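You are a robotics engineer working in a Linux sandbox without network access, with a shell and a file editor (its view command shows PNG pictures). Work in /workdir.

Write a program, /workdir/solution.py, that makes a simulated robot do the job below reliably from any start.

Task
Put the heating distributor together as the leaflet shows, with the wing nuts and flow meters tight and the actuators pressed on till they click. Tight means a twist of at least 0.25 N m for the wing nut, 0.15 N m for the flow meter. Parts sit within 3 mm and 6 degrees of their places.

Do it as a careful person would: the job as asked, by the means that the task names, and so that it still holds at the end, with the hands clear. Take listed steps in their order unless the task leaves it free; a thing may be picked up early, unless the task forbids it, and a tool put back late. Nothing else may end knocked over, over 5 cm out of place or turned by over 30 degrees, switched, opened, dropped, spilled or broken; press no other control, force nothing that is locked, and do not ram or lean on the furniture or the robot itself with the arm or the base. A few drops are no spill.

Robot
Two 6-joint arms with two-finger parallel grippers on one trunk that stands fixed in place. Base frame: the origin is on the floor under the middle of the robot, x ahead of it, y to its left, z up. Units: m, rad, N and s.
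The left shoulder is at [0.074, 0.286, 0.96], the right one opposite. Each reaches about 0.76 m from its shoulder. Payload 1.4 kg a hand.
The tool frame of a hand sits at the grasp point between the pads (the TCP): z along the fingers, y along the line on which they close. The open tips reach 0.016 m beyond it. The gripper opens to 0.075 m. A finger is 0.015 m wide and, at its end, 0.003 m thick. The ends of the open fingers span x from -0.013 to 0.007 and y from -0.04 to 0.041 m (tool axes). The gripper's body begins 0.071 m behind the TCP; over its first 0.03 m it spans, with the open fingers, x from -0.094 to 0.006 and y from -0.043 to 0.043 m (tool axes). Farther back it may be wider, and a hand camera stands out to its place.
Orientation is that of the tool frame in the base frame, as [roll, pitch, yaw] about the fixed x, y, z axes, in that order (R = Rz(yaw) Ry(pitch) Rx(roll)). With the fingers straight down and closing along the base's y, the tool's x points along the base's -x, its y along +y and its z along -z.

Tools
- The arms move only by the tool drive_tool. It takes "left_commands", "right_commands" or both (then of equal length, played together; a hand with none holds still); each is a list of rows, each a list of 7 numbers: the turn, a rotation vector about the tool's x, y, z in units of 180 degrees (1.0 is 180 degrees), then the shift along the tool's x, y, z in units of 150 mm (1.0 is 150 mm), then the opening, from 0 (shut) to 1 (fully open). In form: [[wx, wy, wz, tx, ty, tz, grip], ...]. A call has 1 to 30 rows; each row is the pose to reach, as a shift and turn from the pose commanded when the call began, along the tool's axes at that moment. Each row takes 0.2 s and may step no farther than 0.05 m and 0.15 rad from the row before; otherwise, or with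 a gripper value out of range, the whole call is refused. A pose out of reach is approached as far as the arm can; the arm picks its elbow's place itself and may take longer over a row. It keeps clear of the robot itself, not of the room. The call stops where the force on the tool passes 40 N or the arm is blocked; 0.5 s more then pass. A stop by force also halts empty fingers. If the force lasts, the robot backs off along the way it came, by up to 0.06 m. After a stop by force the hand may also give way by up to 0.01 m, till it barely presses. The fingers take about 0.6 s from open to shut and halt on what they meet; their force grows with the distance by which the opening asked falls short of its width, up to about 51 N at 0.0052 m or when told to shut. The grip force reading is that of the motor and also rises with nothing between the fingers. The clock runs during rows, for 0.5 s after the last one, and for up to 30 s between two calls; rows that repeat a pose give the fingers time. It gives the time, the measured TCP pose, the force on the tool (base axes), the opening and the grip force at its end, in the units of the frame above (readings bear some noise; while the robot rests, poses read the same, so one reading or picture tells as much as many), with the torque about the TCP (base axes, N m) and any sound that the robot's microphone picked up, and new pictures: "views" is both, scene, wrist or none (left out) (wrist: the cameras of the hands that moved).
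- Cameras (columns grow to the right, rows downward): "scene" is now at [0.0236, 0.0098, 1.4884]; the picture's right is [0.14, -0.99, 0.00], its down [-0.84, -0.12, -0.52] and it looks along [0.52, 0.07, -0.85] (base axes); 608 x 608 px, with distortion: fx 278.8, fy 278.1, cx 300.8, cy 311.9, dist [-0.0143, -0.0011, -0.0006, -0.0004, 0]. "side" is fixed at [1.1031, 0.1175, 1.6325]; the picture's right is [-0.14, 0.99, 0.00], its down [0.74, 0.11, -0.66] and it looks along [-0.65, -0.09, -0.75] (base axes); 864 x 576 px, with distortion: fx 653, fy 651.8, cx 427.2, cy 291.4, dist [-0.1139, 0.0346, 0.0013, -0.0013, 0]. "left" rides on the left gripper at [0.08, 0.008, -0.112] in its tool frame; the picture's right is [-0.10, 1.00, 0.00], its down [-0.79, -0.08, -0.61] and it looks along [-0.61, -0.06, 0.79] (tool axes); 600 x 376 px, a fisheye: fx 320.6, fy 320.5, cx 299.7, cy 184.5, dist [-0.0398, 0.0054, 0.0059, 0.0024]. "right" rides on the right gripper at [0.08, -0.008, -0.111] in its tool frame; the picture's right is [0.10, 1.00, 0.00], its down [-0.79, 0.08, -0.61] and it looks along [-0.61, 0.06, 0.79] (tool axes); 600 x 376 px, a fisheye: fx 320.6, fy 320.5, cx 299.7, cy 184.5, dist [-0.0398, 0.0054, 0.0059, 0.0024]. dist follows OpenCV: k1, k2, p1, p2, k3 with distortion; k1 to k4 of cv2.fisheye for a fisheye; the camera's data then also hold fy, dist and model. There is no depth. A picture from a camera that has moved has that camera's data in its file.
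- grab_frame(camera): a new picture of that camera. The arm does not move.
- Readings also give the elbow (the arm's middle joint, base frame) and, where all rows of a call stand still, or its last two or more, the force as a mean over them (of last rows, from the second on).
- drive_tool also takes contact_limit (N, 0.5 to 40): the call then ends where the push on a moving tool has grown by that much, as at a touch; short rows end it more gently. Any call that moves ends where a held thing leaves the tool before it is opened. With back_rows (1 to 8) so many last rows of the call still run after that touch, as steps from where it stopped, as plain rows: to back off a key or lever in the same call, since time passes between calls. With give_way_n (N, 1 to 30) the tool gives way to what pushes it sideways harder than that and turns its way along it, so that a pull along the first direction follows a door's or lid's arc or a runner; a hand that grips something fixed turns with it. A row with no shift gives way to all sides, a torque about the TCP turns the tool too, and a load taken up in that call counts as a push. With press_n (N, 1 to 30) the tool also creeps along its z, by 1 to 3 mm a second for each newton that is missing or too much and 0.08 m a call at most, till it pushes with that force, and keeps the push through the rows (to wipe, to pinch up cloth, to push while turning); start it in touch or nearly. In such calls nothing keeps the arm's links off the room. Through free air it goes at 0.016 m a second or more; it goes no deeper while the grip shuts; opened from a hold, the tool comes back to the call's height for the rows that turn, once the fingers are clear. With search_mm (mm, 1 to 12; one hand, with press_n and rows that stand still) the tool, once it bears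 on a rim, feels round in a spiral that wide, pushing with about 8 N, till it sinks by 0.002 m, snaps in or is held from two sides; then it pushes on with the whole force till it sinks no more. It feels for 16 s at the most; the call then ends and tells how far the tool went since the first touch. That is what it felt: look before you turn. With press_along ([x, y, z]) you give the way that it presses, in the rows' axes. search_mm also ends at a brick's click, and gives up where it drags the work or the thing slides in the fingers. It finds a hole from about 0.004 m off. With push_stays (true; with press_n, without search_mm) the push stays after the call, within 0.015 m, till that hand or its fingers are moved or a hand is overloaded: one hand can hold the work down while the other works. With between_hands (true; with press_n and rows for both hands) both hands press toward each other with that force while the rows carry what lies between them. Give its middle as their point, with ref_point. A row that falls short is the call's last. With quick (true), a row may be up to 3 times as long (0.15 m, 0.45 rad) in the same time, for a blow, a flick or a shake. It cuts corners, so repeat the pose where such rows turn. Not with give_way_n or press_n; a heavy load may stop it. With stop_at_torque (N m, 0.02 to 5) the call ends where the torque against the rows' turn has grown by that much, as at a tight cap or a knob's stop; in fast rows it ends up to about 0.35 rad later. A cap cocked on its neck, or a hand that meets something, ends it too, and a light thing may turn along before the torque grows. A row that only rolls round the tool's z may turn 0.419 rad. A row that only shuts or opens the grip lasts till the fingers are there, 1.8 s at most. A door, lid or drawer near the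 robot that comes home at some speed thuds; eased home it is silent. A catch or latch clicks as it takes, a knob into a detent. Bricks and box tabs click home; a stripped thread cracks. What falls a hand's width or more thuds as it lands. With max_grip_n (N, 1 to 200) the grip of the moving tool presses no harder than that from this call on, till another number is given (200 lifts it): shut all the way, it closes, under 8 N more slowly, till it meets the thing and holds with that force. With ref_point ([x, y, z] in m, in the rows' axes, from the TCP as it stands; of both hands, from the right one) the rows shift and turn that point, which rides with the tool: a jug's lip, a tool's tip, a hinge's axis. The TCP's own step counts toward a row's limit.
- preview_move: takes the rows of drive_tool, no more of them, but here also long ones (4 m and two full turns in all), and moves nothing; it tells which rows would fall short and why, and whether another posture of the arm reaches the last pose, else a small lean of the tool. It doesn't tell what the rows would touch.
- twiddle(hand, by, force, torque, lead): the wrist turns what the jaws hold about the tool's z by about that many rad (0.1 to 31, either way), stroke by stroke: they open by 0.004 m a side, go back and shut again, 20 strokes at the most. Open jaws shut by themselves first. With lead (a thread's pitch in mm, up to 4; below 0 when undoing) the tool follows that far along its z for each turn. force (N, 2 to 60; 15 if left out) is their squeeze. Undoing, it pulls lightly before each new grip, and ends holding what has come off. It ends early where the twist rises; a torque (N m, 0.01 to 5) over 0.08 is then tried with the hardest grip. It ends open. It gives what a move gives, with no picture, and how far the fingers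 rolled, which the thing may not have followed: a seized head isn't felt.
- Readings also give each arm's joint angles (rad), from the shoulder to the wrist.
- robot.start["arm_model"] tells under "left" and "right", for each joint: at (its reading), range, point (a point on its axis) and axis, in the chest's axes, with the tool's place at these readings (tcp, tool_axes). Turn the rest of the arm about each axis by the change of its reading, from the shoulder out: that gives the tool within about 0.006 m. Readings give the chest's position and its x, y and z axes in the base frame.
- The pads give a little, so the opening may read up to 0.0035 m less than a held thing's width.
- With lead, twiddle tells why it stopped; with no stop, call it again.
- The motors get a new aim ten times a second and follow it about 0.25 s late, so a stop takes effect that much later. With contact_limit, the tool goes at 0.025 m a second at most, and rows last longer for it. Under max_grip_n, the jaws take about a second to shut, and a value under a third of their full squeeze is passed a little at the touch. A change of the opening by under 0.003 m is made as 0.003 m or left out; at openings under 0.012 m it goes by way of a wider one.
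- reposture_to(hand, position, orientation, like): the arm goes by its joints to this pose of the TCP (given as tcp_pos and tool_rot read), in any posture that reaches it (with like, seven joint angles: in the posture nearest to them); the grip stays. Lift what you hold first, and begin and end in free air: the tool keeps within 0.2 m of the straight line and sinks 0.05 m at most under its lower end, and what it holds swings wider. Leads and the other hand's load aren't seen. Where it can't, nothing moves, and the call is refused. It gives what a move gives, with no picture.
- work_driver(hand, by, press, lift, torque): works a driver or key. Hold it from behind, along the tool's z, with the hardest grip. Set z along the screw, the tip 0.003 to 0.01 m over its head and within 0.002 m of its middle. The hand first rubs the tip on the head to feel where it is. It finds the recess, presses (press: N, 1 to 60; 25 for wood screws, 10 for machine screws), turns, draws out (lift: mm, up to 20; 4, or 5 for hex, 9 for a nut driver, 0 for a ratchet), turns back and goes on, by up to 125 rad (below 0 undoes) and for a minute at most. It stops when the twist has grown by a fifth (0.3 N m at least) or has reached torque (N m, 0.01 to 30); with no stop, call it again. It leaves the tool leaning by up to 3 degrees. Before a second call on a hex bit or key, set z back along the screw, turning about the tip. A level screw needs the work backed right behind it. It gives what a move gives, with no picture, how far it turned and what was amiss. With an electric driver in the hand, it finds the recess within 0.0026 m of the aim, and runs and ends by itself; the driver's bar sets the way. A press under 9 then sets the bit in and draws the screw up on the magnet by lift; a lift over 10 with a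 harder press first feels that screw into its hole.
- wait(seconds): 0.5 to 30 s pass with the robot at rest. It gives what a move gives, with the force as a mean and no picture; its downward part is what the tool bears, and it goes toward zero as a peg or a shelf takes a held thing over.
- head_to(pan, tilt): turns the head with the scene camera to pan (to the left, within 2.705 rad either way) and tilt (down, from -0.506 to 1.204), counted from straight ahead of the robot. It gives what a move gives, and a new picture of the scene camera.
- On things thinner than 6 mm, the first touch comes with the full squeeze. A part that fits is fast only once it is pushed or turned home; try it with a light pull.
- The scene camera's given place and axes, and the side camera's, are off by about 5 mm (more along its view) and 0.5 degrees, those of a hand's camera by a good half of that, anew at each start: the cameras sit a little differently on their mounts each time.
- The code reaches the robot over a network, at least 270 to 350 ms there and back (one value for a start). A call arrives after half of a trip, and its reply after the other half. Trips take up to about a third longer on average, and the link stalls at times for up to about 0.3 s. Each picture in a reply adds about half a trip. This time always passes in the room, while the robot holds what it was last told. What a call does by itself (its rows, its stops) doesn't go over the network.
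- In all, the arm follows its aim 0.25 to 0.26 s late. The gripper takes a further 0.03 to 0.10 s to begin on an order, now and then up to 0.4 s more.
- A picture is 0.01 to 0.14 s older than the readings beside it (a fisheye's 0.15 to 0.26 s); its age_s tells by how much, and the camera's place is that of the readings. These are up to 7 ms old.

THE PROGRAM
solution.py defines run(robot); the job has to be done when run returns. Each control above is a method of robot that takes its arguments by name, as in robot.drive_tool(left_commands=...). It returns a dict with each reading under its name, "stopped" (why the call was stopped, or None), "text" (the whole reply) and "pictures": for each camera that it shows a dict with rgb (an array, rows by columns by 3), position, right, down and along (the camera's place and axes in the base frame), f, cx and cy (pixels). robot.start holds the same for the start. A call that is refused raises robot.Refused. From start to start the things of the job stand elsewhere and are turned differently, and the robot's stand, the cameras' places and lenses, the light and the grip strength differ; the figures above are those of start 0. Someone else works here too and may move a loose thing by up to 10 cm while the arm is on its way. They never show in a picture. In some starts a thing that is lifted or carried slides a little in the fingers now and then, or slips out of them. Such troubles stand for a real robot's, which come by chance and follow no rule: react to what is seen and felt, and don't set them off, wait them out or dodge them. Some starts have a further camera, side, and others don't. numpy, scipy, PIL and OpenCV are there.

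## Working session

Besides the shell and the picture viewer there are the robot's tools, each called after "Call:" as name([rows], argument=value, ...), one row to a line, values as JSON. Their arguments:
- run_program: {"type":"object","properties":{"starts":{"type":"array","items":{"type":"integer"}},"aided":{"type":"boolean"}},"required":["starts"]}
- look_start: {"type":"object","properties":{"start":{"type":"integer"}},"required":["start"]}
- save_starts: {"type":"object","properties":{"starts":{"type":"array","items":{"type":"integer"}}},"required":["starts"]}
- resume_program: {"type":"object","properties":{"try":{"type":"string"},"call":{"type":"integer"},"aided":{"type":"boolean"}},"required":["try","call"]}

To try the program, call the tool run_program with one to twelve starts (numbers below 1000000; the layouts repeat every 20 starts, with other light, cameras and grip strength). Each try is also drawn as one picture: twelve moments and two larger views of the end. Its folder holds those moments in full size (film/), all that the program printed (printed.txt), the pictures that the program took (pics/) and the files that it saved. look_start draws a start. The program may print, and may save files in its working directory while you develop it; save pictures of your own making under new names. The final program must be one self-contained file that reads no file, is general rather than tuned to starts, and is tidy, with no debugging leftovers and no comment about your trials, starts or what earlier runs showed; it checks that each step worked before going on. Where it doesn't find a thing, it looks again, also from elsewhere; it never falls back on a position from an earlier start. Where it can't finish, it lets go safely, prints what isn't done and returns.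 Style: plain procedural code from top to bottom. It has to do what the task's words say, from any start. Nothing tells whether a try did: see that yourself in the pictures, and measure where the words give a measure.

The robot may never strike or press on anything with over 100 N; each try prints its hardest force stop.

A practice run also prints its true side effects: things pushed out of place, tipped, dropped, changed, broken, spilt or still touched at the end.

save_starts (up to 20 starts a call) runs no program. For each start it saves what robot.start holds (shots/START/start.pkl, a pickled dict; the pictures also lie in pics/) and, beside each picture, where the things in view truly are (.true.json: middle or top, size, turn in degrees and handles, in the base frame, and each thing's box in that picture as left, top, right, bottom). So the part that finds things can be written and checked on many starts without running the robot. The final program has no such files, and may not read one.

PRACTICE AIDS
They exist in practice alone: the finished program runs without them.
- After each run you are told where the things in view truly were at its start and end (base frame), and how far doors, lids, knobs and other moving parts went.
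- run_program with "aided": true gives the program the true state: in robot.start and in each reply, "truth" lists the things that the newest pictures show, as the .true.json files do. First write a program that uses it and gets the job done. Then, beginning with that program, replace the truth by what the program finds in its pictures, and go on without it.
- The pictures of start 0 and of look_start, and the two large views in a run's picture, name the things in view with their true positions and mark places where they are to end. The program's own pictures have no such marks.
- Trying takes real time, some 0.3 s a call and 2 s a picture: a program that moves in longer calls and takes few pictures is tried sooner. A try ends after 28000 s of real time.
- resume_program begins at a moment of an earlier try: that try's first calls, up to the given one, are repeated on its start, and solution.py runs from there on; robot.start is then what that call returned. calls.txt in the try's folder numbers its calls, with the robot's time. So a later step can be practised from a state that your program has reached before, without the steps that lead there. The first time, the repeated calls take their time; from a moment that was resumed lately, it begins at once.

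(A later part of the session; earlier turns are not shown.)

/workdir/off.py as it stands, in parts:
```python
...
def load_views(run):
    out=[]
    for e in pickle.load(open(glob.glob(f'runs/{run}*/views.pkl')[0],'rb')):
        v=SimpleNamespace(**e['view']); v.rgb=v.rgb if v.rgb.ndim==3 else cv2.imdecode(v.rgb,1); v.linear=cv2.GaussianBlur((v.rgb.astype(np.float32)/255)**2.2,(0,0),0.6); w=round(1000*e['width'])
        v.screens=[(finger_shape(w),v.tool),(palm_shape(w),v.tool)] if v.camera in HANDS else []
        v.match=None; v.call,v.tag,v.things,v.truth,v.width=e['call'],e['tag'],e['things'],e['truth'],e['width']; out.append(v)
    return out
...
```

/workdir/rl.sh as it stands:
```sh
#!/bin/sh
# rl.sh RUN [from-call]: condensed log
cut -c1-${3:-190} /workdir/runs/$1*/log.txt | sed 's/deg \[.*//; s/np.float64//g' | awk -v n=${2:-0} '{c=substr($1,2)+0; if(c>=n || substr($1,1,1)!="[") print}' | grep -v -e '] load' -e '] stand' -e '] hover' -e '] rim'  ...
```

```bash
cd /workdir && cat sv.py | head -40; ./rl.sh 042_start13 212 170 | grep -e track -e locate | awk '{c=substr($1,2)+0; if(c<230||c>455) print}' | cut -c1-110 | head -70
```

```text
"""sv.py RUN cols scale [tags/indices]: stored views with the models drawn in"""
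from off import *
V=load_views(sys.argv[1]); cols=int(sys.argv[2]); sc=float(sys.argv[3]); sel=sys.argv[4:]
crop=None
if sel and sel[0].startswith('crop='): crop=[int(int(a)*sc) for a in sel[0][5:].split(',')]; sel=sel[1:]
plain='plain' in sel; sel=[a for a in sel if a!='plain']
ims=[]
for i,v in enumerate(V):
    if sel and v.tag not in sel and 'c%d'%v.call not in sel and str(i) not in sel: continue
    im=draw(v,[] if plain else [(SHAPES[k],P) for k,P in v.things],sc)
    if crop: im=im[crop[1]:crop[3],crop[0]:crop[2]]
    ims.append(label(im,'%d c%d %s'%(i,v.call,v.tag)))
grid(ims,cols); print(len(V),len(ims))
[215 t504] track nut 0.46 0.40 52 [ 0.7 -1.3  0.6] mm [-0.1 -0.3 -0.3] deg
[219 t510] track nut 0.45 0.32 52 [-0.1 -1.9  1. ] mm [-0.  -0.   0.3] deg
[222 t515] track nut 0.47 0.22 54 [ 0.7 -1.1  0.8] mm [-0.  -0.  -0.9] deg
[228 t537] locate nut 0.79 0.78 92 0 [ 0.5 -0.6  0.3] mm [-0.  -0.   0.3] deg
[459 t1103] locate nut 0.77 -0.09 10 0 [ 1.1 -3.2  0.1] mm [ 0.  -0.  -1.1] deg
[461 t1111] locate nut 0.20 0.02 4 0 [ 0.3 -0.9 -0.1] mm [-0.  -0.   0.4] deg
[464 t1123] locate nut 0.00 -0.01 0 0 [-0. -0.  0.] mm [ 0. -0.  0.] deg
[469 t1140] locate nut 0.09 0.26 10 2 [1.7 1.  0.1] mm [ 0.  -0.3 -1.2] deg
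[471 t1147] locate nut 0.10 0.19 11 2 [ 1.2  1.3 -0.2] mm [ 0.  -0.3 -1. ] deg
[473 t1154] locate nut 0.09 0.33 9 2 [-1.   0.1 -0.3] mm [-0.   0.2  1. ] deg
[475 t1160] locate nut 0.06 0.32 7 2 [-0.6  0.3 -0. ] mm [-0.   0.1  0.6] deg
[477 t1167] locate nut 0.05 0.29 5 2 [2.7 0.6 0.5] mm [ 0.1 -0.5 -2.1] deg
[479 t1174] locate nut 0.08 0.21 9 2 [1.8 0.5 0. ] mm [ 0.  -0.2 -1.2] deg
[482 t1184] locate nut 0.26 0.35 30 3 [-1.6  0.  -1.4] mm [-0.2 -0.5 -1.1] deg
[482 t1184] locate nut 0.19 0.34 14 3 [-0.3  0.8 -0.4] mm [ 0.2  0.1 -0.2] deg
[482 t1184] locate nut 0.17 0.35 19 4 [-0.2  0.   0.1] mm [-0.1  0.   0. ] deg
[484 t1190] locate nut 0.16 0.39 15 2 [ 0.9 -1.4 -1.2] mm [-0.   0.  -0.9] deg
[484 t1190] locate nut 0.15 0.37 16 2 [-1.1 -1.1 -0.8] mm [-0.  -0.1  1. ] deg
[484 t1190] locate nut 0.14 0.30 15 2 [ 0.5 -2.  -2. ] mm [-0.  -0.2 -0.3] deg
[486 t1197] locate nut 0.21 0.30 14 3 [ 0.4 -0.4 -3.1] mm [-0.3 -0.   0.5] deg
[486 t1197] locate nut 0.75 0.50 24 4 [-144.5   12.    -6.9] mm [ 14.  -33.6 -97.8] deg
[488 t1209] track nut 0.07 0.17 7 [-11.    5.4  -6. ] mm [ -0.   -0.1 -10.4] deg
[490 t1213] locate nut 0.13 0.20 14 4 [ 1.1 -1.4  0.3] mm [-0.  -0.1 -0.7] deg
[492 t1220] locate nut 0.07 0.22 7 4 [0.1 3.9 0.5] mm [-0.1  0.2  2.3] deg
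[496 t1233] locate nut 0.09 0.27 10 2 [ 1.1  2.1 -0.1] mm [ 0.  -0.2 -0.8] deg
[498 t1240] locate nut 0.11 0.25 12 2 [ 1.2  1.9 -0.2] mm [ 0.  -0.3 -1. ] deg
[500 t1246] locate nut 0.05 0.29 5 2 [2.7 0.5 0.5] mm [ 0.1 -0.5 -2. ] deg
[502 t1253] locate nut 0.05 0.19 6 2 [ 1.4  0.5 -0.1] mm [ 0.  -0.2 -0.9] deg
[504 t1259] locate nut 0.07 0.25 8 2 [0.7 0.4 0.1] mm [ 0.  -0.2 -0.7] deg
[506 t1266] locate nut 0.05 0.13 6 2 [ 0.2  0.4 -0. ] mm [ 0.  -0.1 -0.2] deg
[508 t1273] locate nut 0.69 0.69 57 1 [0.3 0.1 0.4] mm [ 0.1 -0.1  1.9] deg
[510 t1282] track nut 0.59 0.33 55 [-2.8  2.7  0.7] mm [ 0.1 -0.  -1.4] deg
[513 t1288] track nut 0.58 0.22 49 [-3.5  3.7  1.5] mm [ 0.1 -0.1 -1.3] deg
[519 t1304] locate nut 0.86 0.60 89 4 [ 31.1 -36.9  12.7] mm [-48.5 -76.3   3.3] deg
[522 t1316] track nut 0.75 0.42 81 [ 1.7 -2.3 -0. ] mm [-0.  -0.  -1.8] deg
[524 t1319] track nut 0.84 0.40 100 [ 1.2 -2.7 -0.2] mm [-0.1 -0.2 -1.8] deg
[529 t1327] track nut 0.82 0.50 94 [ 0.8 -2.2 -0.5] mm [-0. -0. -2.] deg
[539 t1349] locate nut 0.65 0.62 71 2 [ 3.1 -5.4  4.1] mm [ 13.3 -29.2 106.3] deg
[541 t1360] track nut 0.00 -0.05 0 [  6.9 -12.1  -0.6] mm [-0.  -0.  -6.7] deg
[545 t1372] locate nut 0.59 0.62 58 2 [ 6.5  0.1 -7.5] mm [-0.4 -1.6 -0.8] deg
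[547 t1380] track nut 0.50 0.62 48 [0.  0.6 0.3] mm [-0.3 -1.1 -0.3] deg
[550 t1385] track nut 0.38 0.58 30 [0.7 0.3 0.6] mm [-0.3 -1.2 -1.4] deg
[555 t1397] locate nut 0.79 0.60 85 3 [  4.2 -51.2   2.6] mm [-27.1 -14.9  22. ] deg
[557 t1407] track nut 0.75 0.43 79 [0.7 3.1 0.4] mm [-0.3 -0.1  1. ] deg
[560 t1412] track nut 0.71 0.41 69 [0.7 2.3 0.3] mm [-0.6 -0.1  0.7] deg
[566 t1430] locate nut 0.76 0.69 85 4 [-7.5 -7.7 -0.7] mm [-10.9  32.6  11.6] deg
[569 t1442] track nut 0.84 0.11 31 [ 2.1 -0.8 -0.3] mm [0.2 0.1 1.1] deg
[573 t1454] locate nut 0.78 0.70 83 4 [ 0.9 -0.9  0. ] mm [ 0.1  0.1 -0.7] deg
[576 t1466] track nut 0.92 0.13 34 [ 1.3 -0.  -0.1] mm [0.2 0.1 1. ] deg
[580 t1477] locate nut 0.78 0.69 88 4 [-0.   0.3  0. ] mm [-0.4 -0.2 -1.3] deg
[583 t1489] track nut 0.87 0.15 33 [ 1.1 -0.1 -0.1] mm [0.7 0.3 2.8] deg
[587 t1501] locate nut 0.86 0.67 93 4 [-0.5  0.8  0.1] mm [-0.   0.1 -0.3] deg
[590 t1515] track nut 0.05 0.03 2 [-4.5 -4.6 -0.3] mm [ 0.2  0.1 11.2] deg
[594 t1527] locate nut 0.82 0.64 88 4 [ 1.4 -0.5  0.1] mm [1.3 0.6 3.5] deg
[596 t1539] track nut 0.68 0.33 39 [ 0.5 -1.2 -0.3] mm [-0.5 -0.2 -2.7] deg
[598 t1542] track nut 0.79 0.45 48 [-0.3 -1.1 -0.4] mm [-0.2 -0.1 -1.4] deg
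[600 t1545] track nut 0.74 0.34 43 [ 0.4 -0.7 -0.1] mm [-0.9 -0.4 -1.9] deg
[608 t1564] locate nut 0.00 -0.09 0 0 [0. 0. 0.] mm [ 0. -0. -0.] deg
[610 t1572] locate nut 0.00 -0.07 0 0 [0. 0. 0.] mm [0. 0. 0.] deg
[614 t1584] locate nut 0.89 0.82 97 2 [-0.6 -3.5  3.4] mm [32.4 -4.4 -3.7] deg
```

```bash
cd /workdir && cat off.py | head -60; ls runs/042_start13 runs/042_start13/film
```

```text
"""offline helpers: import * gives the program's namespace plus stored views"""
import glob,pickle
for _f in sorted(glob.glob('src/p*.py'))+['src/dev.py']: exec(compile(open(_f).read(),_f,'exec'))
S.balance={}
def load_ck(run,name): unpack(open(glob.glob(f'runs/{run}*/ck_{name}.pkl')[0],'rb').read())
def load_views(run):
    out=[]
    for e in pickle.load(open(glob.glob(f'runs/{run}*/views.pkl')[0],'rb')):
        v=SimpleNamespace(**e['view']); v.rgb=v.rgb if v.rgb.ndim==3 else cv2.imdecode(v.rgb,1); v.linear=cv2.GaussianBlur((v.rgb.astype(np.float32)/255)**2.2,(0,0),0.6); w=round(1000*e['width'])
        v.screens=[(finger_shape(w),v.tool),(palm_shape(w),v.tool)] if v.camera in HANDS else []
        v.match=None; v.call,v.tag,v.things,v.truth,v.width=e['call'],e['tag'],e['things'],e['truth'],e['width']; out.append(v)
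    return out
def grid(ims,cols,f='v/a.png'):
    H=max(i.shape[0] for i in ims); W=max(i.shape[1] for i in ims)
    ims=[cv2.copyMakeBorder(i,0,H-i.shape[0],0,W-i.shape[1],0) for i in ims]
    while len(ims)%cols: ims.append(ims[0]*0)
    cv2.imwrite(f,np.vstack([np.hstack(ims[i:i+cols]) for i in range(0,len(ims),cols)]))
def label(im,t): return cv2.putText(np.ascontiguousarray(im),str(t),(3,14),0,.5,(0,255,255))
runs/042_start13:
calls.txt
ck_blue1.pkl
ck_cal.pkl
ck_nut1.pkl
ck_red1.pkl
ck_strap1.pkl
ck_strap2.pkl
film
film.png
log.txt
pics
printed.txt
solution.py
views.pkl

runs/042_start13/film:
00_0s.png
01_47s.png
02_100s.png
03_159s.png
04_268s.png
05_391s.png
06_601s.png
07_827s.png
08_1026s.png
09_1197s.png
10_1440s.png
11_1601s.png
```

```bash
cd /workdir && OMP_NUM_THREADS=1 python3 sv.py 042_start13 3 1 c215 c219 c222 c459 c469 c486 c488 c508 c541 c569 c590 c614
```

```text
138 10
```

View /workdir/v/a.png

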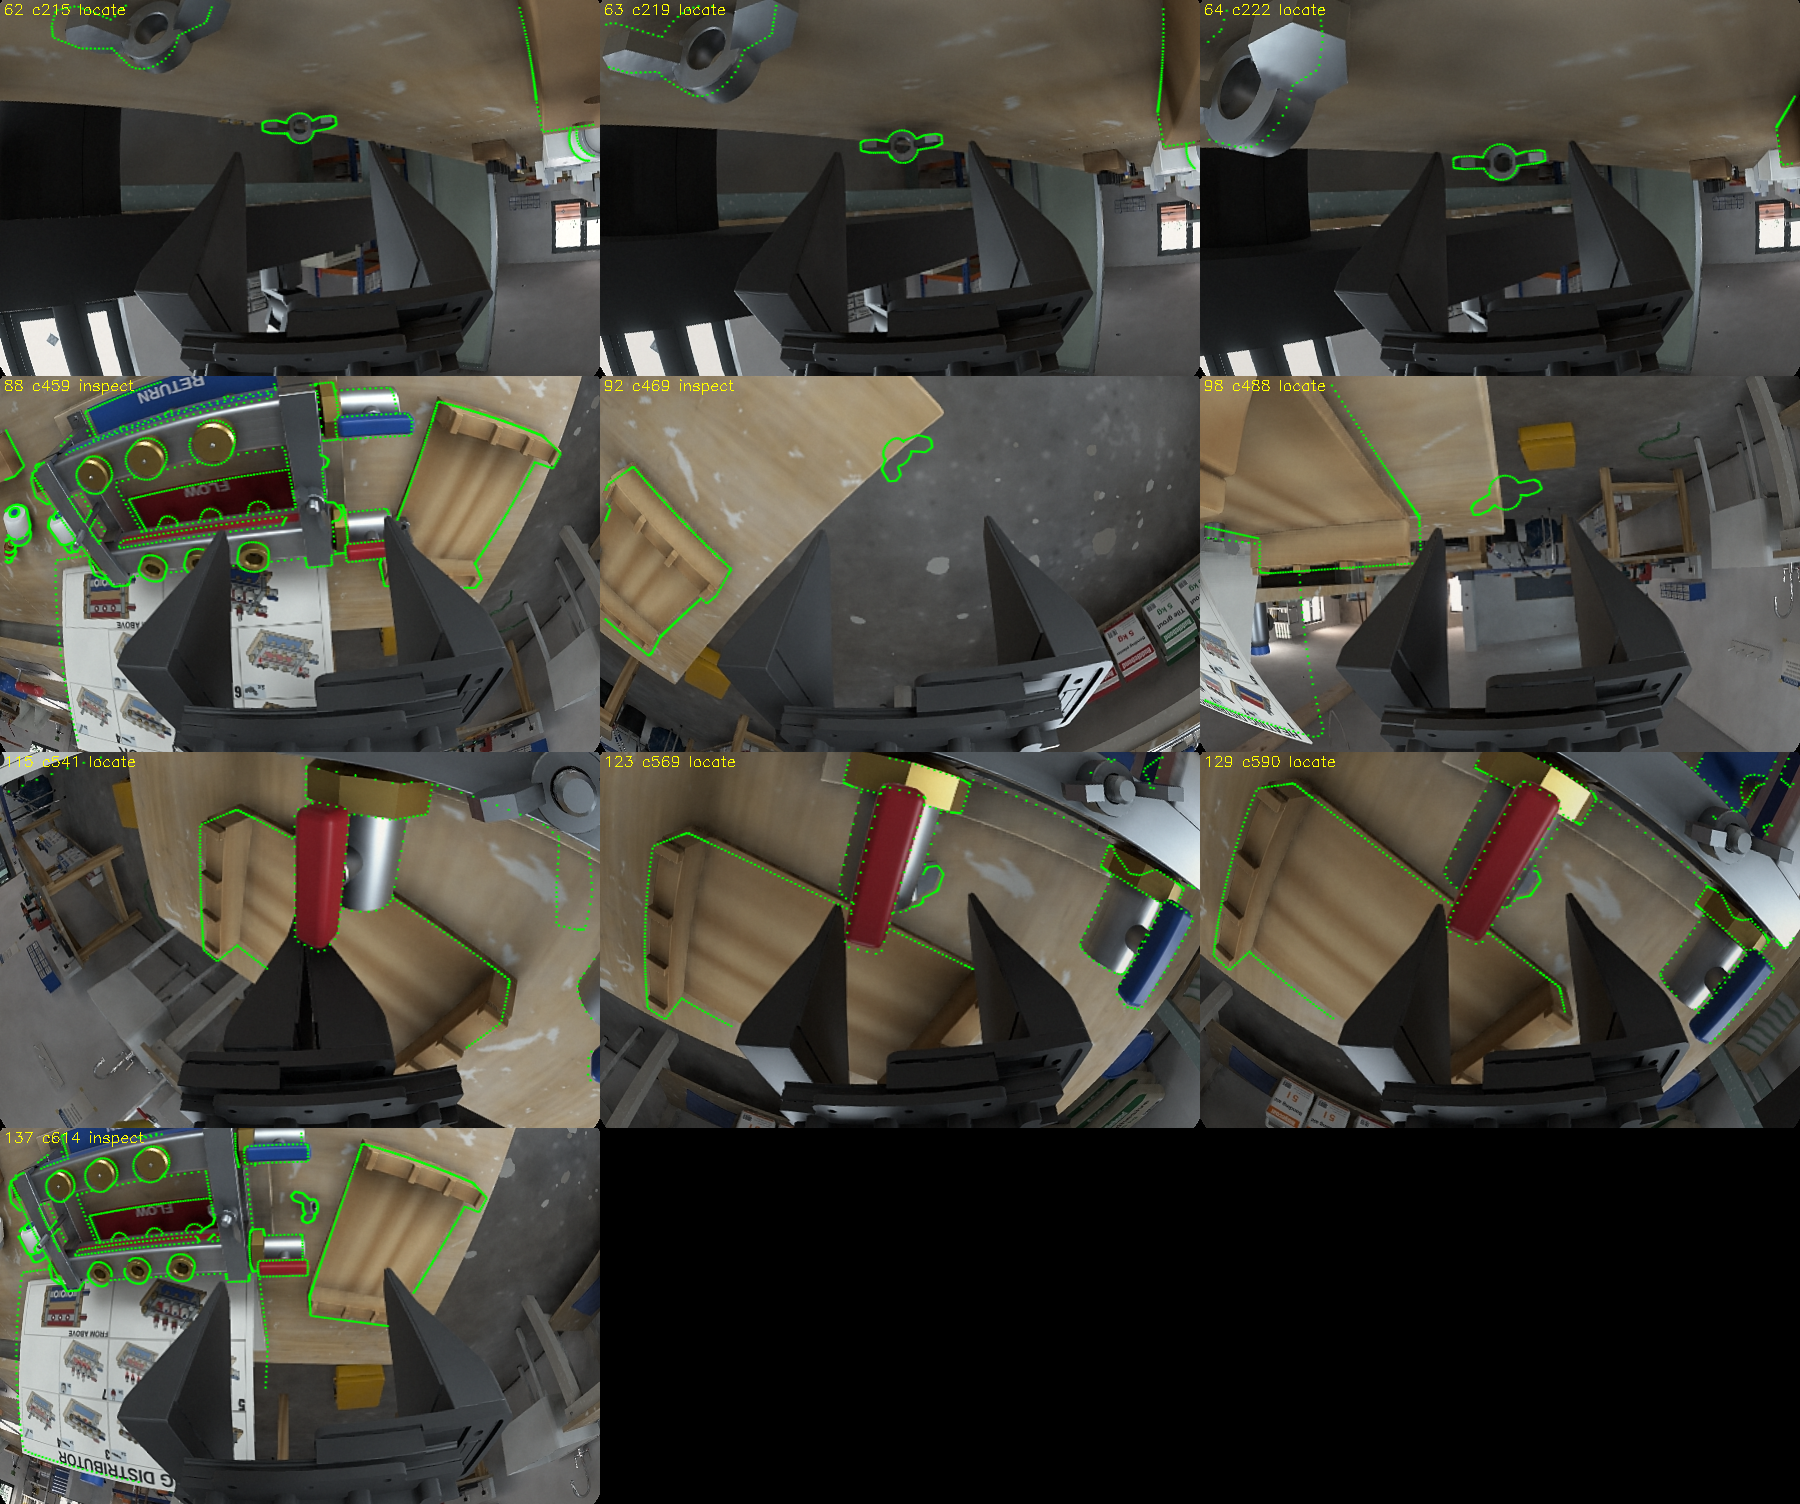

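```bash
cd /workdir && ./rl.sh 042_start0 100 150 | grep -v -e 'track' -e 'locate' -e '  lower' -e 'at grasp' -e checkpoint -e '] bar' | awk '{c=substr($1,2)+0; if(c<700) print}' | sed 's/array//; s/; the commanded pose is now the measured one//' | awk '!/STROKE/ || NR%4==0' | head -100
```

```text
[103 t268] closed 0.0523 39.8 ([3.2, -0.5, 0.5], [0.0, 0.07, 0.04])
[110 t284] laid ([0.606, -0.301, 0.76], -148.0, 90)
[112 t288] plan red bar left 1  0.027 [-0. -1. 35.] 0.0 35/73 -> 35/73 [0.5959 0.0592 0.807 ] 11.5
[121 t311] closed 0.0255 51.1 ([-0.7, -0.1, 1.1], [0.08, 0.05, 0.03])
[137 t338] PECK red bar 0 [-0. -0.] [-0.1 -1.2] True -8.0 ('true', ([-18.,  -0.,   9.]), (-90.0, 2))
[144 t350] PLACED red bar 0.76 0.54 365 [-0.1  0.1  0.4] [0.  0.2 0. ] ([0.595, 0.077, 0.804], -90.0, 0)
[144 t350] DONE red bar ([0.595, 0.077, 0.804], -90.0, 0)
[144 t350] plan blue bar left 1  0.034 [-10.   0.   7.] 0.0 15/52 -> 15/53 [0.4857 0.0607 0.8066] 4.3
[155 t371] closed 0.0338 51.3 ([-2.2, -0.1, -0.3], [-0.02, -0.06, 0.0])
[165 t390] PECK blue bar 0 [-0. -0.] [-0.6  0.5] True -10.6 ('true', ([-19.,  -0.,   7.]), (-90.0, 2))
[172 t402] PLACED blue bar 0.77 0.35 151 [ 0.2  0.6 -0.2] [-0.1 -0.2  0. ] ([0.485, 0.078, 0.804], -90.0, 0)
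[172 t402] DONE blue bar ([0.485, 0.078, 0.804], -90.0, 0)
[172 t402] plan strap left 1  0.022 [-0.  2. 21.] 0.0 25/63 -> 25/63 [0.5418 0.1662 0.8146] 4.8
[178 t415] closed 0.0216 51.1 ([-0.1, 0.4, -0.1], [0.08, 0.08, -0.01])
[192 t441] PECK strap 0 [-0. -0.] [0.1 0.1] False 2.2 ('true', ([-0. ,  2. , 31.5]), (90.0, 0))
[200 t452] PECK strap 1 [-0.  -1.5] [ 0.1 -1.6] True -7.7 ('true', ([-0. , -1. , 19.5]), (90.0, 2))
[207 t464] PLACED strap 0.69 -0.05 35 [1.  0.  0.6] [-0.1 -0.  -0.1] ([0.541, 0.164, 0.822], 90.0, 0)
[207 t464] DONE strap ([0.541, 0.164, 0.822], 90.0, 0)
[207 t464] plan strap right 1  0.022 [ 0. -1. 21.] 0.0 30/68 -> 30/68 [ 0.5392 -0.0445  0.8132] 5.4
[217 t492] closed 0.0213 50.9 ([-3.5, -0.8, 0.2], [0.06, -0.02, 0.0])
[233 t520] PECK strap 0 [-0. -0.] [-0.4  0.4] False 0.6 ('true', ([ -1. , -11. ,  30.5]), (-90.0, 1))
[245 t538] PECK strap 1 [ 0.3 -1.2] [-0.4 -0.6] False 2.3 ('true', ([ -2. , -12. ,  31.5]), (-90.0, 1))
[255 t553] PECK strap 2 [0.3 1.8] [-0.   2.4] False 1.2 ('true', ([ 0. , -9. , 31.5]), (-90.0, 1))
[275 t582] PECK strap 3 [ 0.3 -1.8] [ 1.7 -3.4] False 1.3 ('true', ([  0. , -15. ,  31.5]), (-90.0, 0))
[284 t595] PECK strap 4 [ 0.3 -1.8] [ 0.1 -2.1] False 1.1 ('true', ([ -1. , -13. ,  30.5]), (-90.0, 0))
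[293 t608] PECK strap 5 [1.2 0.3] [ 1.6 -0.1] False 0.8 ('true', ([  1. , -11. ,  30.5]), (-90.0, 0))
[302 t622] PECK strap 6 [0.6 1.2] [1.1 1.6] False 2.3 ('true', ([-1. , -8. , 31.5]), (-90.0, 1))
[313 t638] PECK strap 7 [-1.2  1.2] [-1.6  1.1] False 3.0 ('true', ([ -3. , -11. ,  31.5]), (-90.0, 1))
[320 t649] PECK strap 8 [-1.2 -1.8] [-0.9 -1.3] False 1.2 ('true', ([ -2. , -13. ,  31.5]), (-90.0, 1))
[327 t659] PECK strap 9 [ 1.2 -1.2] [ 1.2 -1.2] False 1.3 ('true', ([  0. , -13. ,  31.5]), (-90.0, 1))
[336 t672] PECK strap 10 [-0.6 -3.3] [-0.7 -3.8] False 0.6 ('true', ([ -1. , -14. ,  30.5]), (-90.0, 0))
[349 t691] PECK strap 11 [-0.6  3.3] [-0.7  3.3] False 2.1 ('true', ([-3. , -6. , 31.5]), (-90.0, 1))
[356 t701] PECK strap 12 [0.3 0.9] [0.6 0.9] False 1.8 ('true', ([ -1. , -10. ,  30.5]), (-90.0, 0))
[364 t713] PECK strap 13 [-2.1 -0.9] [-2.  -1.1] False 2.9 ('true', ([ -4. , -13. ,  31.5]), (-89.0, 1))
[374 t727] PECK strap 14 [1.2 3.3] [1.3 3.7] False 1.2 ('true', ([ 0. , -7. , 30.5]), (-90.0, 1))
[383 t740] PECK strap 15 [-0.  -2.7] [ 0.5 -2.7] False 0.6 ('true', ([  0. , -14. ,  31.5]), (-90.0, 1))
[399 t763] PECK strap 16 [-1.5  1.8] [-1.5  2.1] False 2.0 ('true', ([-3. , -9. , 31.5]), (-90.0, 0))
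[407 t775] PECK strap 17 [2.7 1.2] [3.2 1.2] False 0.9 ('true', ([ 2. , -9. , 31.5]), (-90.0, 1))
[421 t795] PECK strap 18 [-1.8 -2.7] [-1.4 -3.2] False 0.9 ('true', ([ -2. , -15. ,  30.5]), (-90.0, 1))
[430 t808] PECK strap 19 [ 2.7 -1.5] [ 2.3 -1.2] False 1.0 ('true', ([  2. , -12. ,  30.5]), (-90.0, 1))
[441 t824] PECK strap 20 [-3.   0.3] [-2.8 -0.2] False 1.5 ('true', ([ -4. , -12. ,  31.5]), (-90.0, 1))
[451 t838] PECK strap 21 [-0.3  4.5] [-0.6  4.8] False 0.6 ('true', ([-2. , -5. , 31.5]), (-90.0, 1))
[466 t860] PECK strap 22 [1.8 2.4] [1.4 2.9] False 0.8 ('true', ([ 1. , -9. , 30.5]), (-90.0, 1))
[477 t877] PECK strap 23 [-3.6  1.8] [-3.3  1.6] False 1.1 ('true', ([ -4. , -10. ,  30.5]), (-90.0, 1))
[478 t880] SETBACK the strap does not go into its seat
[484 t894] laid ([0.599, -0.145, 0.747], -60.0, 0)
[486 t896] plan strap right 1  0.022 [ 0. -1. 21.] 0.0 30/68 -> 30/68 [ 0.5398 -0.0456  0.8147] 8.7
[497 t915] closed 0.0213 51.4 ([1.6, -0.4, -0.1], [0.0, 0.03, -0.02])
[512 t939] PECK strap 0 [-0. -0.] [-0.5 -0.2] False 0.6 ('true', ([-1. , -2. , 31.5]), (-90.0, 1))
[518 t948] PECK strap 1 [0.3 1.2] [0.3 1.6] False 0.6 ('true', ([-1. , -2. , 31.5]), (-90.0, 0))
[525 t959] PECK strap 2 [ 0.3 -1.5] [ 0.5 -0.9] False -0.2 ('true', ([-1. , -3. , 30.5]), (-90.0, 1))
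[532 t969] PECK strap 3 [-0.3 -2.1] [ 0.2 -2.2] False 0.4 ('true', ([-1. , -5. , 30.5]), (-90.0, 0))
[541 t982] PECK strap 4 [-0.9  1.5] [-0.4  1.2] True -9.6 ('true', ([ 0. , -1. , 20.5]), (-90.0, 1))
[547 t992] PLACED strap 0.63 -0.02 34 [-0.  -3.3  1.5] [-0.5 -0.  -0.2] ([0.54, -0.044, 0.822], -90.0, 0)
[549 t996] PLACED strap 0.59 0.05 29 [ 0.4 -0.5 -0.1] [ 0.1  0.  -0. ] ([0.54, -0.044, 0.822], -90.0, 0)
[549 t996] DONE strap ([0.54, -0.044, 0.822], -90.0, 0)
[549 t996] plan nut left 2  0.041 [-0. 10. 18.] -0.0 25/63 -> 36/4 [ 0.3656 -0.0225  0.744 ] 10.6
[553 t1015] SETBACK the nut is not where it was
[559 t1040] plan nut left 2  0.041 [-0.  8. 20.] -0.0 40/78 -> 36/4 [ 0.3677 -0.0213  0.742 ] 9.3
[571 t1071] SETBACK the nut is not where it was
[576 t1090] plan nut left 2  0.041 [-0. 13. 16.] -0.0 50/88 -> 39/4 [ 0.3656 -0.0225  0.744 ] 12.8
[588 t1120] SETBACK the nut is not where it was
[593 t1139] plan nut right 3  0.041 [0. 9. 7.] 0.0 15/23 -> 15/23 [ 0.3781 -0.0247  0.7517] 15.3
[604 t1158] SETBACK the nut is not where it was
[607 t1165] plan nut right 3  0.041 [ 0. 11. 11.] 0.0 0/38 -> 0/38 [ 0.3781 -0.0247  0.7517] 15.5
[616 t1183] closed 0.0408 26.5 ([-0.7, -0.6, 0.0], [0.03, -0.01, 0.02])
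[623 t1200] laid ([0.369, -0.022, 0.747], -120.0, 118)
[625 t1207] plan nut right 2  0.041 [-0. 13. 16.] -0.0 50/88 -> 39/4 [ 0.3656 -0.0175  0.744 ] 9.6
[633 t1227] closed 0.0408 26.7 ([-0.2, 0.3, -0.4], [0.0, -0.02, -0.02])
[641 t1250] laid ([0.358, -0.021, 0.751], 65.0, 0)
[643 t1256] plan nut left 1  0.016 [-2.  0. 19.] 0.0 20/58 -> 20/58 [0.5424 0.1643 0.8378] 4.1
[653 t1285] closed 0.0159 27.3 ([0.6, -0.6, 0.7], [0.03, 0.02, 0.03])
[665 t1305] PECK nut 0 [-0. -0.] [-0.   0.2] True -7.1 ('true', ([-0. ,  0. , 18.5]), (172.0, 0))
[668 t1311] stroke plan nut left 24.0 80.0 160.0
[675 t1324]    >> drive_tool {} stopped in row 7 (left hand): the held thing left the tool | 
[677 t1328] STROKE nut 80.0 0.039 0.0203 twist -0.2 astray [-7.2  2.3  5.1] ([0.54, 0.165, 0.848], 175.0, 0)
[678 t1328]    >> drive_tool {} stopped in row 9 (left hand): the held thing left the tool | 
[688 t1354] STROKE nut 320.0 0.04 0.0398 twist 0.08 astray [-1.3 -1.4  1. ] ([0.54, 0.165, 0.848], 8.0, 0)
```

```bash
cd /workdir && ./rl.sh 042_start0 660 150 | grep -v -e 'track' -e 'locate' -e '  lower' -e 'at grasp' -e checkpoint -e '] bar' -e PRESS | sed 's/array//; s/; the commanded pose is now the measured one//; s/astray//' | awk '/STROKE/{n++; if ($4+0<700 && $3=="nut" || $8+0>0.2 || $8+0<-0.1) print; next} {print}' | head -120
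```

```text
[665 t1305] PECK nut 0 [-0. -0.] [-0.   0.2] True -7.1 ('true', ([-0. ,  0. , 18.5]), (172.0, 0))
[668 t1311] stroke plan nut left 24.0 80.0 160.0
[675 t1324]    >> drive_tool {} stopped in row 7 (left hand): the held thing left the tool | 
[678 t1328]    >> drive_tool {} stopped in row 9 (left hand): the held thing left the tool | 
[780 t1616] DONE nut ([0.54, 0.165, 0.841], 90.0, 0)
[780 t1616] plan nut right 2  0.041 [ 0.  9. 16.] 0.0 25/13 -> 51/88 [0.3687 0.0577 0.742 ] 9.8
[797 t1656] closed 0.0408 30.5 ([0.1, 0.2, -0.5], [-0.07, 0.03, -0.01])
[805 t1675] laid ([0.365, 0.054, 0.751], 152.0, 0)
[810 t1693] plan nut right 1  0.016 [ 0.  0. 18.] 0.0 30/8 -> 30/8 [ 0.538  -0.0443  0.838 ] 4.9
[821 t1724] closed 0.0161 26.9 ([-2.5, -4.8, 0.4], [0.03, -0.01, 0.0])
[855 t1775] PECK nut 0 [-0. -0.] [0.4 0.2] False -5.4 ('true', ([ 1. ,  2. , 25.5]), (150.0, 5))
[867 t1791] PECK nut 1 [-0.6 -0.9] [-0.2 -0.9] True -11.2 ('true', ([ 0. , -0. , 18.5]), (152.0, 0))
[870 t1797] stroke plan nut right 58.0 70.0 140.0
[920 t1928]    >> drive_tool {'max_grip_n': 25} stopped in row 1 (right hand): the held thing left the tool; the commanded pose is now the measured on
[953 t2015]    >> drive_tool {'max_grip_n': 25} stopped in row 1 (right hand): the held thing left the tool; the commanded pose is now the measured on
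[985 t2096] DONE nut ([0.539, -0.046, 0.841], 46.0, 0)
[985 t2096] plan meter right 2  0.026 [ 0.  7. 29.] 0.0 20/18 -> 20/18 [ 0.416  -0.2877  0.7531] 13.5
[996 t2121] closed 0.025 39.9 ([0.2, -0.1, -0.3], [-0.06, 0.04, -0.02])
[1004 t2138] laid ([0.4, -0.26, 0.753], 31.0, 90)
[1006 t2145] plan meter right 1  0.026 [ 0.  7. 31.] 0.0 35/4 -> 55/93 [0.5969 0.0609 0.8318] 8.9
[1014 t2163] closed 0.0247 39.7 ([-0.5, -0.6, 0.4], [-0.03, 0.0, 0.0])
[1041 t2208] PECK meter 0 [-0. -0.] [ 0.  -0.4] True -2.9 ('true', ([-1. , -0.7, 39. ]), (-155.0, 2))
[1045 t2214] PLACED meter 0.62 0.28 64 [-0.1  0.4  0.2] [0.  0.1 0.5] ([0.594, 0.059, 0.862], -155.0, 0)
[1045 t2214] stroke plan meter left 52.0 55.0 110.0
[1113 t2407] DONE meter ([0.594, 0.059, 0.857], -155.0, 0)
[1113 t2407] plan meter right 2  0.026 [ 0.  8. 22.] 0.0 30/68 -> 30/68 [0.37   0.108  0.7531] 13.9
[1123 t2434] closed 0.025 41.0 ([-1.0, 0.3, 0.5], [0.01, -0.03, -0.01])
[1131 t2453] laid ([0.371, 0.138, 0.753], 0.0, 90)
[1136 t2472] plan meter left 1  0.026 [ 0.  7. 31.] 0.0 35/4 -> 55/92 [0.5952 0.1096 0.8301] 8.8
[1145 t2492] closed 0.0247 40.1 ([1.7, 1.1, -1.3], [-0.02, 0.02, 0.0])
[1175 t2543] PECK meter 0 [-0. -0.] [ 0.2 -0.2] True -3.5 ('true', ([ 0. , -0.6, 37. ]), (-166.0, 0))
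[1179 t2548] PLACED meter 0.58 0.31 63 [0.1 1.3 0.5] [ 0.1 -0.1  1.3] ([0.595, 0.109, 0.862], -166.0, 0)
[1179 t2548] stroke plan meter left 46.0 40.0 100.0
[1245 t2724] DONE meter ([0.595, 0.109, 0.857], -166.0, 0)
[1245 t2724] plan meter right 2  0.026 [ 0.  8. 23.] 0.0 20/58 -> 20/58 [ 0.416  -0.1677  0.7531] 13.3
[1253 t2747] closed 0.0247 40.5 ([4.3, 1.5, -0.4], [-0.03, 0.07, -0.05])
[1262 t2768] laid ([0.398, -0.144, 0.753], 30.0, 90)
[1264 t2775] plan meter right 1  0.026 [ 0.  7. 31.] 0.0 35/4 -> 55/92 [0.594  0.01   0.8287] 8.8
[1270 t2790] closed 0.0247 39.8 ([-1.3, -1.8, -0.1], [0.01, 0.05, 0.03])
[1299 t2837] PECK meter 0 [-0. -0.] [-0.3  0.2] False -1.9 ('true', ([-0. ,  3.2, 41. ]), (-170.0, 1))
[1308 t2850] PECK meter 1 [-0.  -1.2] [ 0.3 -1.2] True -3.8 ('true', ([ 0. ,  0.2, 37. ]), (-169.0, 0))
[1312 t2856] PLACED meter 0.53 0.35 55 [0.2 0.7 0.3] [ 0.1 -0.1  0.8] ([0.594, 0.009, 0.862], -169.0, 0)
[1312 t2856] stroke plan meter right 58.0 50.0 100.0
[1385 t3048] DONE meter ([0.594, 0.009, 0.857], -169.0, 0)
[1385 t3048] plan actuator right 1  0.04 [-0.  6. 38.] -0.0 40/78 -> 50/12 [0.4863 0.1115 0.8252] 4.8
[1393 t3072] closed 0.039 40.2 ([-5.2, -0.4, 0.3], [0.0, -0.04, 0.04])
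[1407 t3100] PECK actuator 0 [-0. -0.] [ 0.4 -0.1] True -11.4 ('true', ([ 0.,  0., 28.]), (156.0, 1))
[1411 t3105] PLACED actuator 0.71 0.44 89 [-0.  -0.9 -0.8] [-0.3  0.1 -0.5] ([0.485, 0.111, 0.852], 156.0, 0)
[1423 t3137]    >> drive_tool {} None | heard: snap
[1425 t3143] DONE actuator ([0.485, 0.111, 0.85], 156.0, 0)
[1425 t3143] plan actuator right 2  0.04 [ 0.  6. 28.] 0.0 40/78 -> 40/78 [ 0.4    -0.2063  0.7601] 9.2
[1434 t3167] closed 0.0387 40.3 ([-2.2, -1.1, -1.3], [0.01, 0.03, 0.01])
[1443 t3189] laid ([0.399, -0.178, 0.76], 0.0, 90)
[1445 t3195] plan actuator left 1  0.04 [-0.  6. 38.] -0.0 40/78 -> 50/13 [0.4838 0.0108 0.8243] 4.6
[1460 t3231] closed 0.039 39.8 ([-2.9, 2.3, -0.6], [-0.04, -0.05, -0.04])
[1481 t3267] PECK actuator 0 [-0. -0.] [ 0.5 -0.2] True -10.5 ('true', ([ 1., -1., 28.]), (-129.0, 2))
[1485 t3272] PLACED actuator 0.77 0.43 112 [ 1.2 -0.5 -0.9] [-0.1 -0.1  0.2] ([0.484, 0.011, 0.852], -129.0, 0)
[1495 t3294]    >> drive_tool {} None | heard: snap
[1497 t3301] DONE actuator ([0.484, 0.011, 0.85], -128.0, 0)
[1497 t3301] plan actuator right 3 rough 0.052 [-8.  4. 26.] -0.0 55/93 -> 55/93 [ 0.4131 -0.1173  0.7601] 21.1
[1511 t3335] closed 0.0523 40.1 ([3.7, 0.9, 1.1], [-0.06, 0.09, -0.03])
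[1512 t3335]    >> drive_tool {} stopped in row 8 (right hand): the held thing left the tool | 
[1513 t3339] SETBACK the actuator slipped from the fingers
[1518 t3348] plan actuator right 3 rough 0.057 [-8.  4. 27.] -0.0 55/93 -> 55/93 [ 0.4227 -0.1269  0.7601] 23.0
[1526 t3363] closed 0.0564 40.0 ([2.8, 0.5, -0.1], [0.02, 0.07, -0.02])
[1534 t3384] laid ([0.397, -0.137, 0.76], -51.0, 90)
[1536 t3390] plan actuator right 2  0.04 [-0.  6. 38.] -0.0 45/82 -> 45/8 [ 0.37 -0.1   0.74] 8.4
[1546 t3410] closed 0.039 40.0 ([0.0, 0.4, 0.0], [0.03, -0.03, 0.01])
[1555 t3431] laid ([0.369, -0.097, 0.766], 68.0, 0)
[1557 t3436] plan actuator left 1  0.04 [-2.  0. 38.] 0.0 20/58 -> 20/58 [0.4861 0.061  0.8249] 4.0
[1574 t3475] closed 0.039 40.5 ([0.8, -0.7, -0.8], [0.04, 0.04, -0.01])
[1595 t3509] PECK actuator 0 [-0. -0.] [-0.3 -0.3] True -10.2 ('true', ([ 1., -0., 28.]), (84.0, 1))
[1599 t3514] PLACED actuator 0.95 0.23 83 [ 0.3  0.2 -0.5] [ 0.  -0.1  2.5] ([0.485, 0.061, 0.852], 82.0, 0)
[1609 t3532]    >> drive_tool {} None | heard: snap
[1611 t3538] DONE actuator ([0.485, 0.061, 0.85], 82.0, 0)
```

```bash
cd /workdir && OMP_NUM_THREADS=1 python3 - <<'E'
from off import *
V=load_views('042_start0')
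print([(v.call,v.tag) for v in V if 205<v.call<240 or 550<v.call<610])
E
grep -e '\] load' -e '\] rim' runs/042_start0/log.txt | awk '{c=substr($1,2)+0; if(c>205&&c<250) print}' | cut -c1-200; grep -e 'track' runs/042_start0/log.txt | awk '{c=substr($1,2)+0; if(c>205&&c<250 || c>550&&c<610) print}' | cut -c1-120
```

```text
[(207, 'placed'), (211, 'locate'), (213, 'locate'), (219, 'held'), (221, 'hover'), (224, 'hover'), (235, 'hover'), (553, 'locate'), (557, 'inspect'), (559, 'inspect'), (564, 'locate'), (568, 'locate'), (571, 'locate'), (576, 'inspect'), (580, 'locate'), (582, 'locate'), (588, 'locate'), (593, 'inspect'), (595, 'locate'), (597, 'locate'), (604, 'locate'), (607, 'inspect'), (609, 'locate')]
[219 t495] load 0.54 53 [ 0.5 -1.2  0.7] mm [ 0.3 -0.1  0.2] deg slid 0.49 42 [ 2.4 -0.2  3.9] mm [-0.1  2.4 -0.4] deg
[221 t502] load 0.52 33 [-0.6  0.7 -0.6] mm [ 0.2 -1.9  0.6] deg slid 0.58 41 [-0.9  0.5 -0.8] mm [ 0.2 -1.9  0.8] deg
[224 t506] load 0.54 34 [0.2 0.5 0.3] mm [0.1 0.2 0.2] deg slid 0.45 29 [-3.  -0.1 -1.9] mm [ 0.5 -4.2  0.8] deg
[235 t523] load 0.56 34 [-0.7  0.5 -0.7] mm [ 0.2 -2.   0.5] deg slid 0.58 36 [-1.   0.4 -0.8] mm [ 0.3 -2.   0.7] deg
[247 t540] load 0.5 32 [0.  0.5 0. ] mm [ 0.1 -0.2  0.3] deg slid 0.49 32 [-3.   0.  -1.7] mm [ 0.5 -3.5  0.8] deg
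[211 t482] track strap 0.62 0.59 76 [ 2.   2.5 -1. ] mm [ 0.3  0.  -0.4] deg
[213 t485] track strap 0.64 0.58 56 [ 1.3 11.1  1.4] mm [-0.1 -0.  -0.2] deg
[553 t1015] track nut 0.00 -0.20 0 [0. 0. 0.] mm [ 0. -0.  0.] deg
[564 t1060] track nut 0.35 0.51 39 [-2.3 -1.6  0.4] mm [-0.  -0.   0.6] deg
[568 t1067] track nut 0.39 0.50 45 [-3.7 -6.7  2.2] mm [0.  0.1 6.3] deg
[571 t1071] track nut 0.27 0.43 31 [-3.2 -1.6 -0.1] mm [-0.1 -0.1 -0.9] deg
[580 t1108] track nut 0.46 0.59 52 [-2.8 -1.4  4. ] mm [0.7 1.7 0.9] deg
[582 t1111] track nut 0.41 0.60 46 [-3.6 -2.9  3.1] mm [0.4 1.6 3.6] deg
[588 t1120] track nut 0.26 0.41 29 [-2.6 -2.3  2.2] mm [0.4 1.3 0.9] deg
[595 t1145] track nut 0.71 0.48 79 [-0.6  1.3  0.1] mm [-0.2 -0.6  1. ] deg
[597 t1148] track nut 0.42 0.48 47 [-0.4  1.2 -0.4] mm [0.2 0.4 1.6] deg
[604 t1158] track nut 0.37 0.46 41 [ 0.2  2.1 -0.8] mm [0.  0.2 0.8] deg
[609 t1172] track nut 0.46 0.55 52 [ 1.1  0.5 -0.3] mm [0.1 0.4 1.7] deg
```

```bash
cd /workdir && OMP_NUM_THREADS=1 python3 sv.py 042_start0 3 1 c211 c213 c219 c221 c224 c559 c568 c571 c582 c588 c597 c604
```

```text
233 12
```

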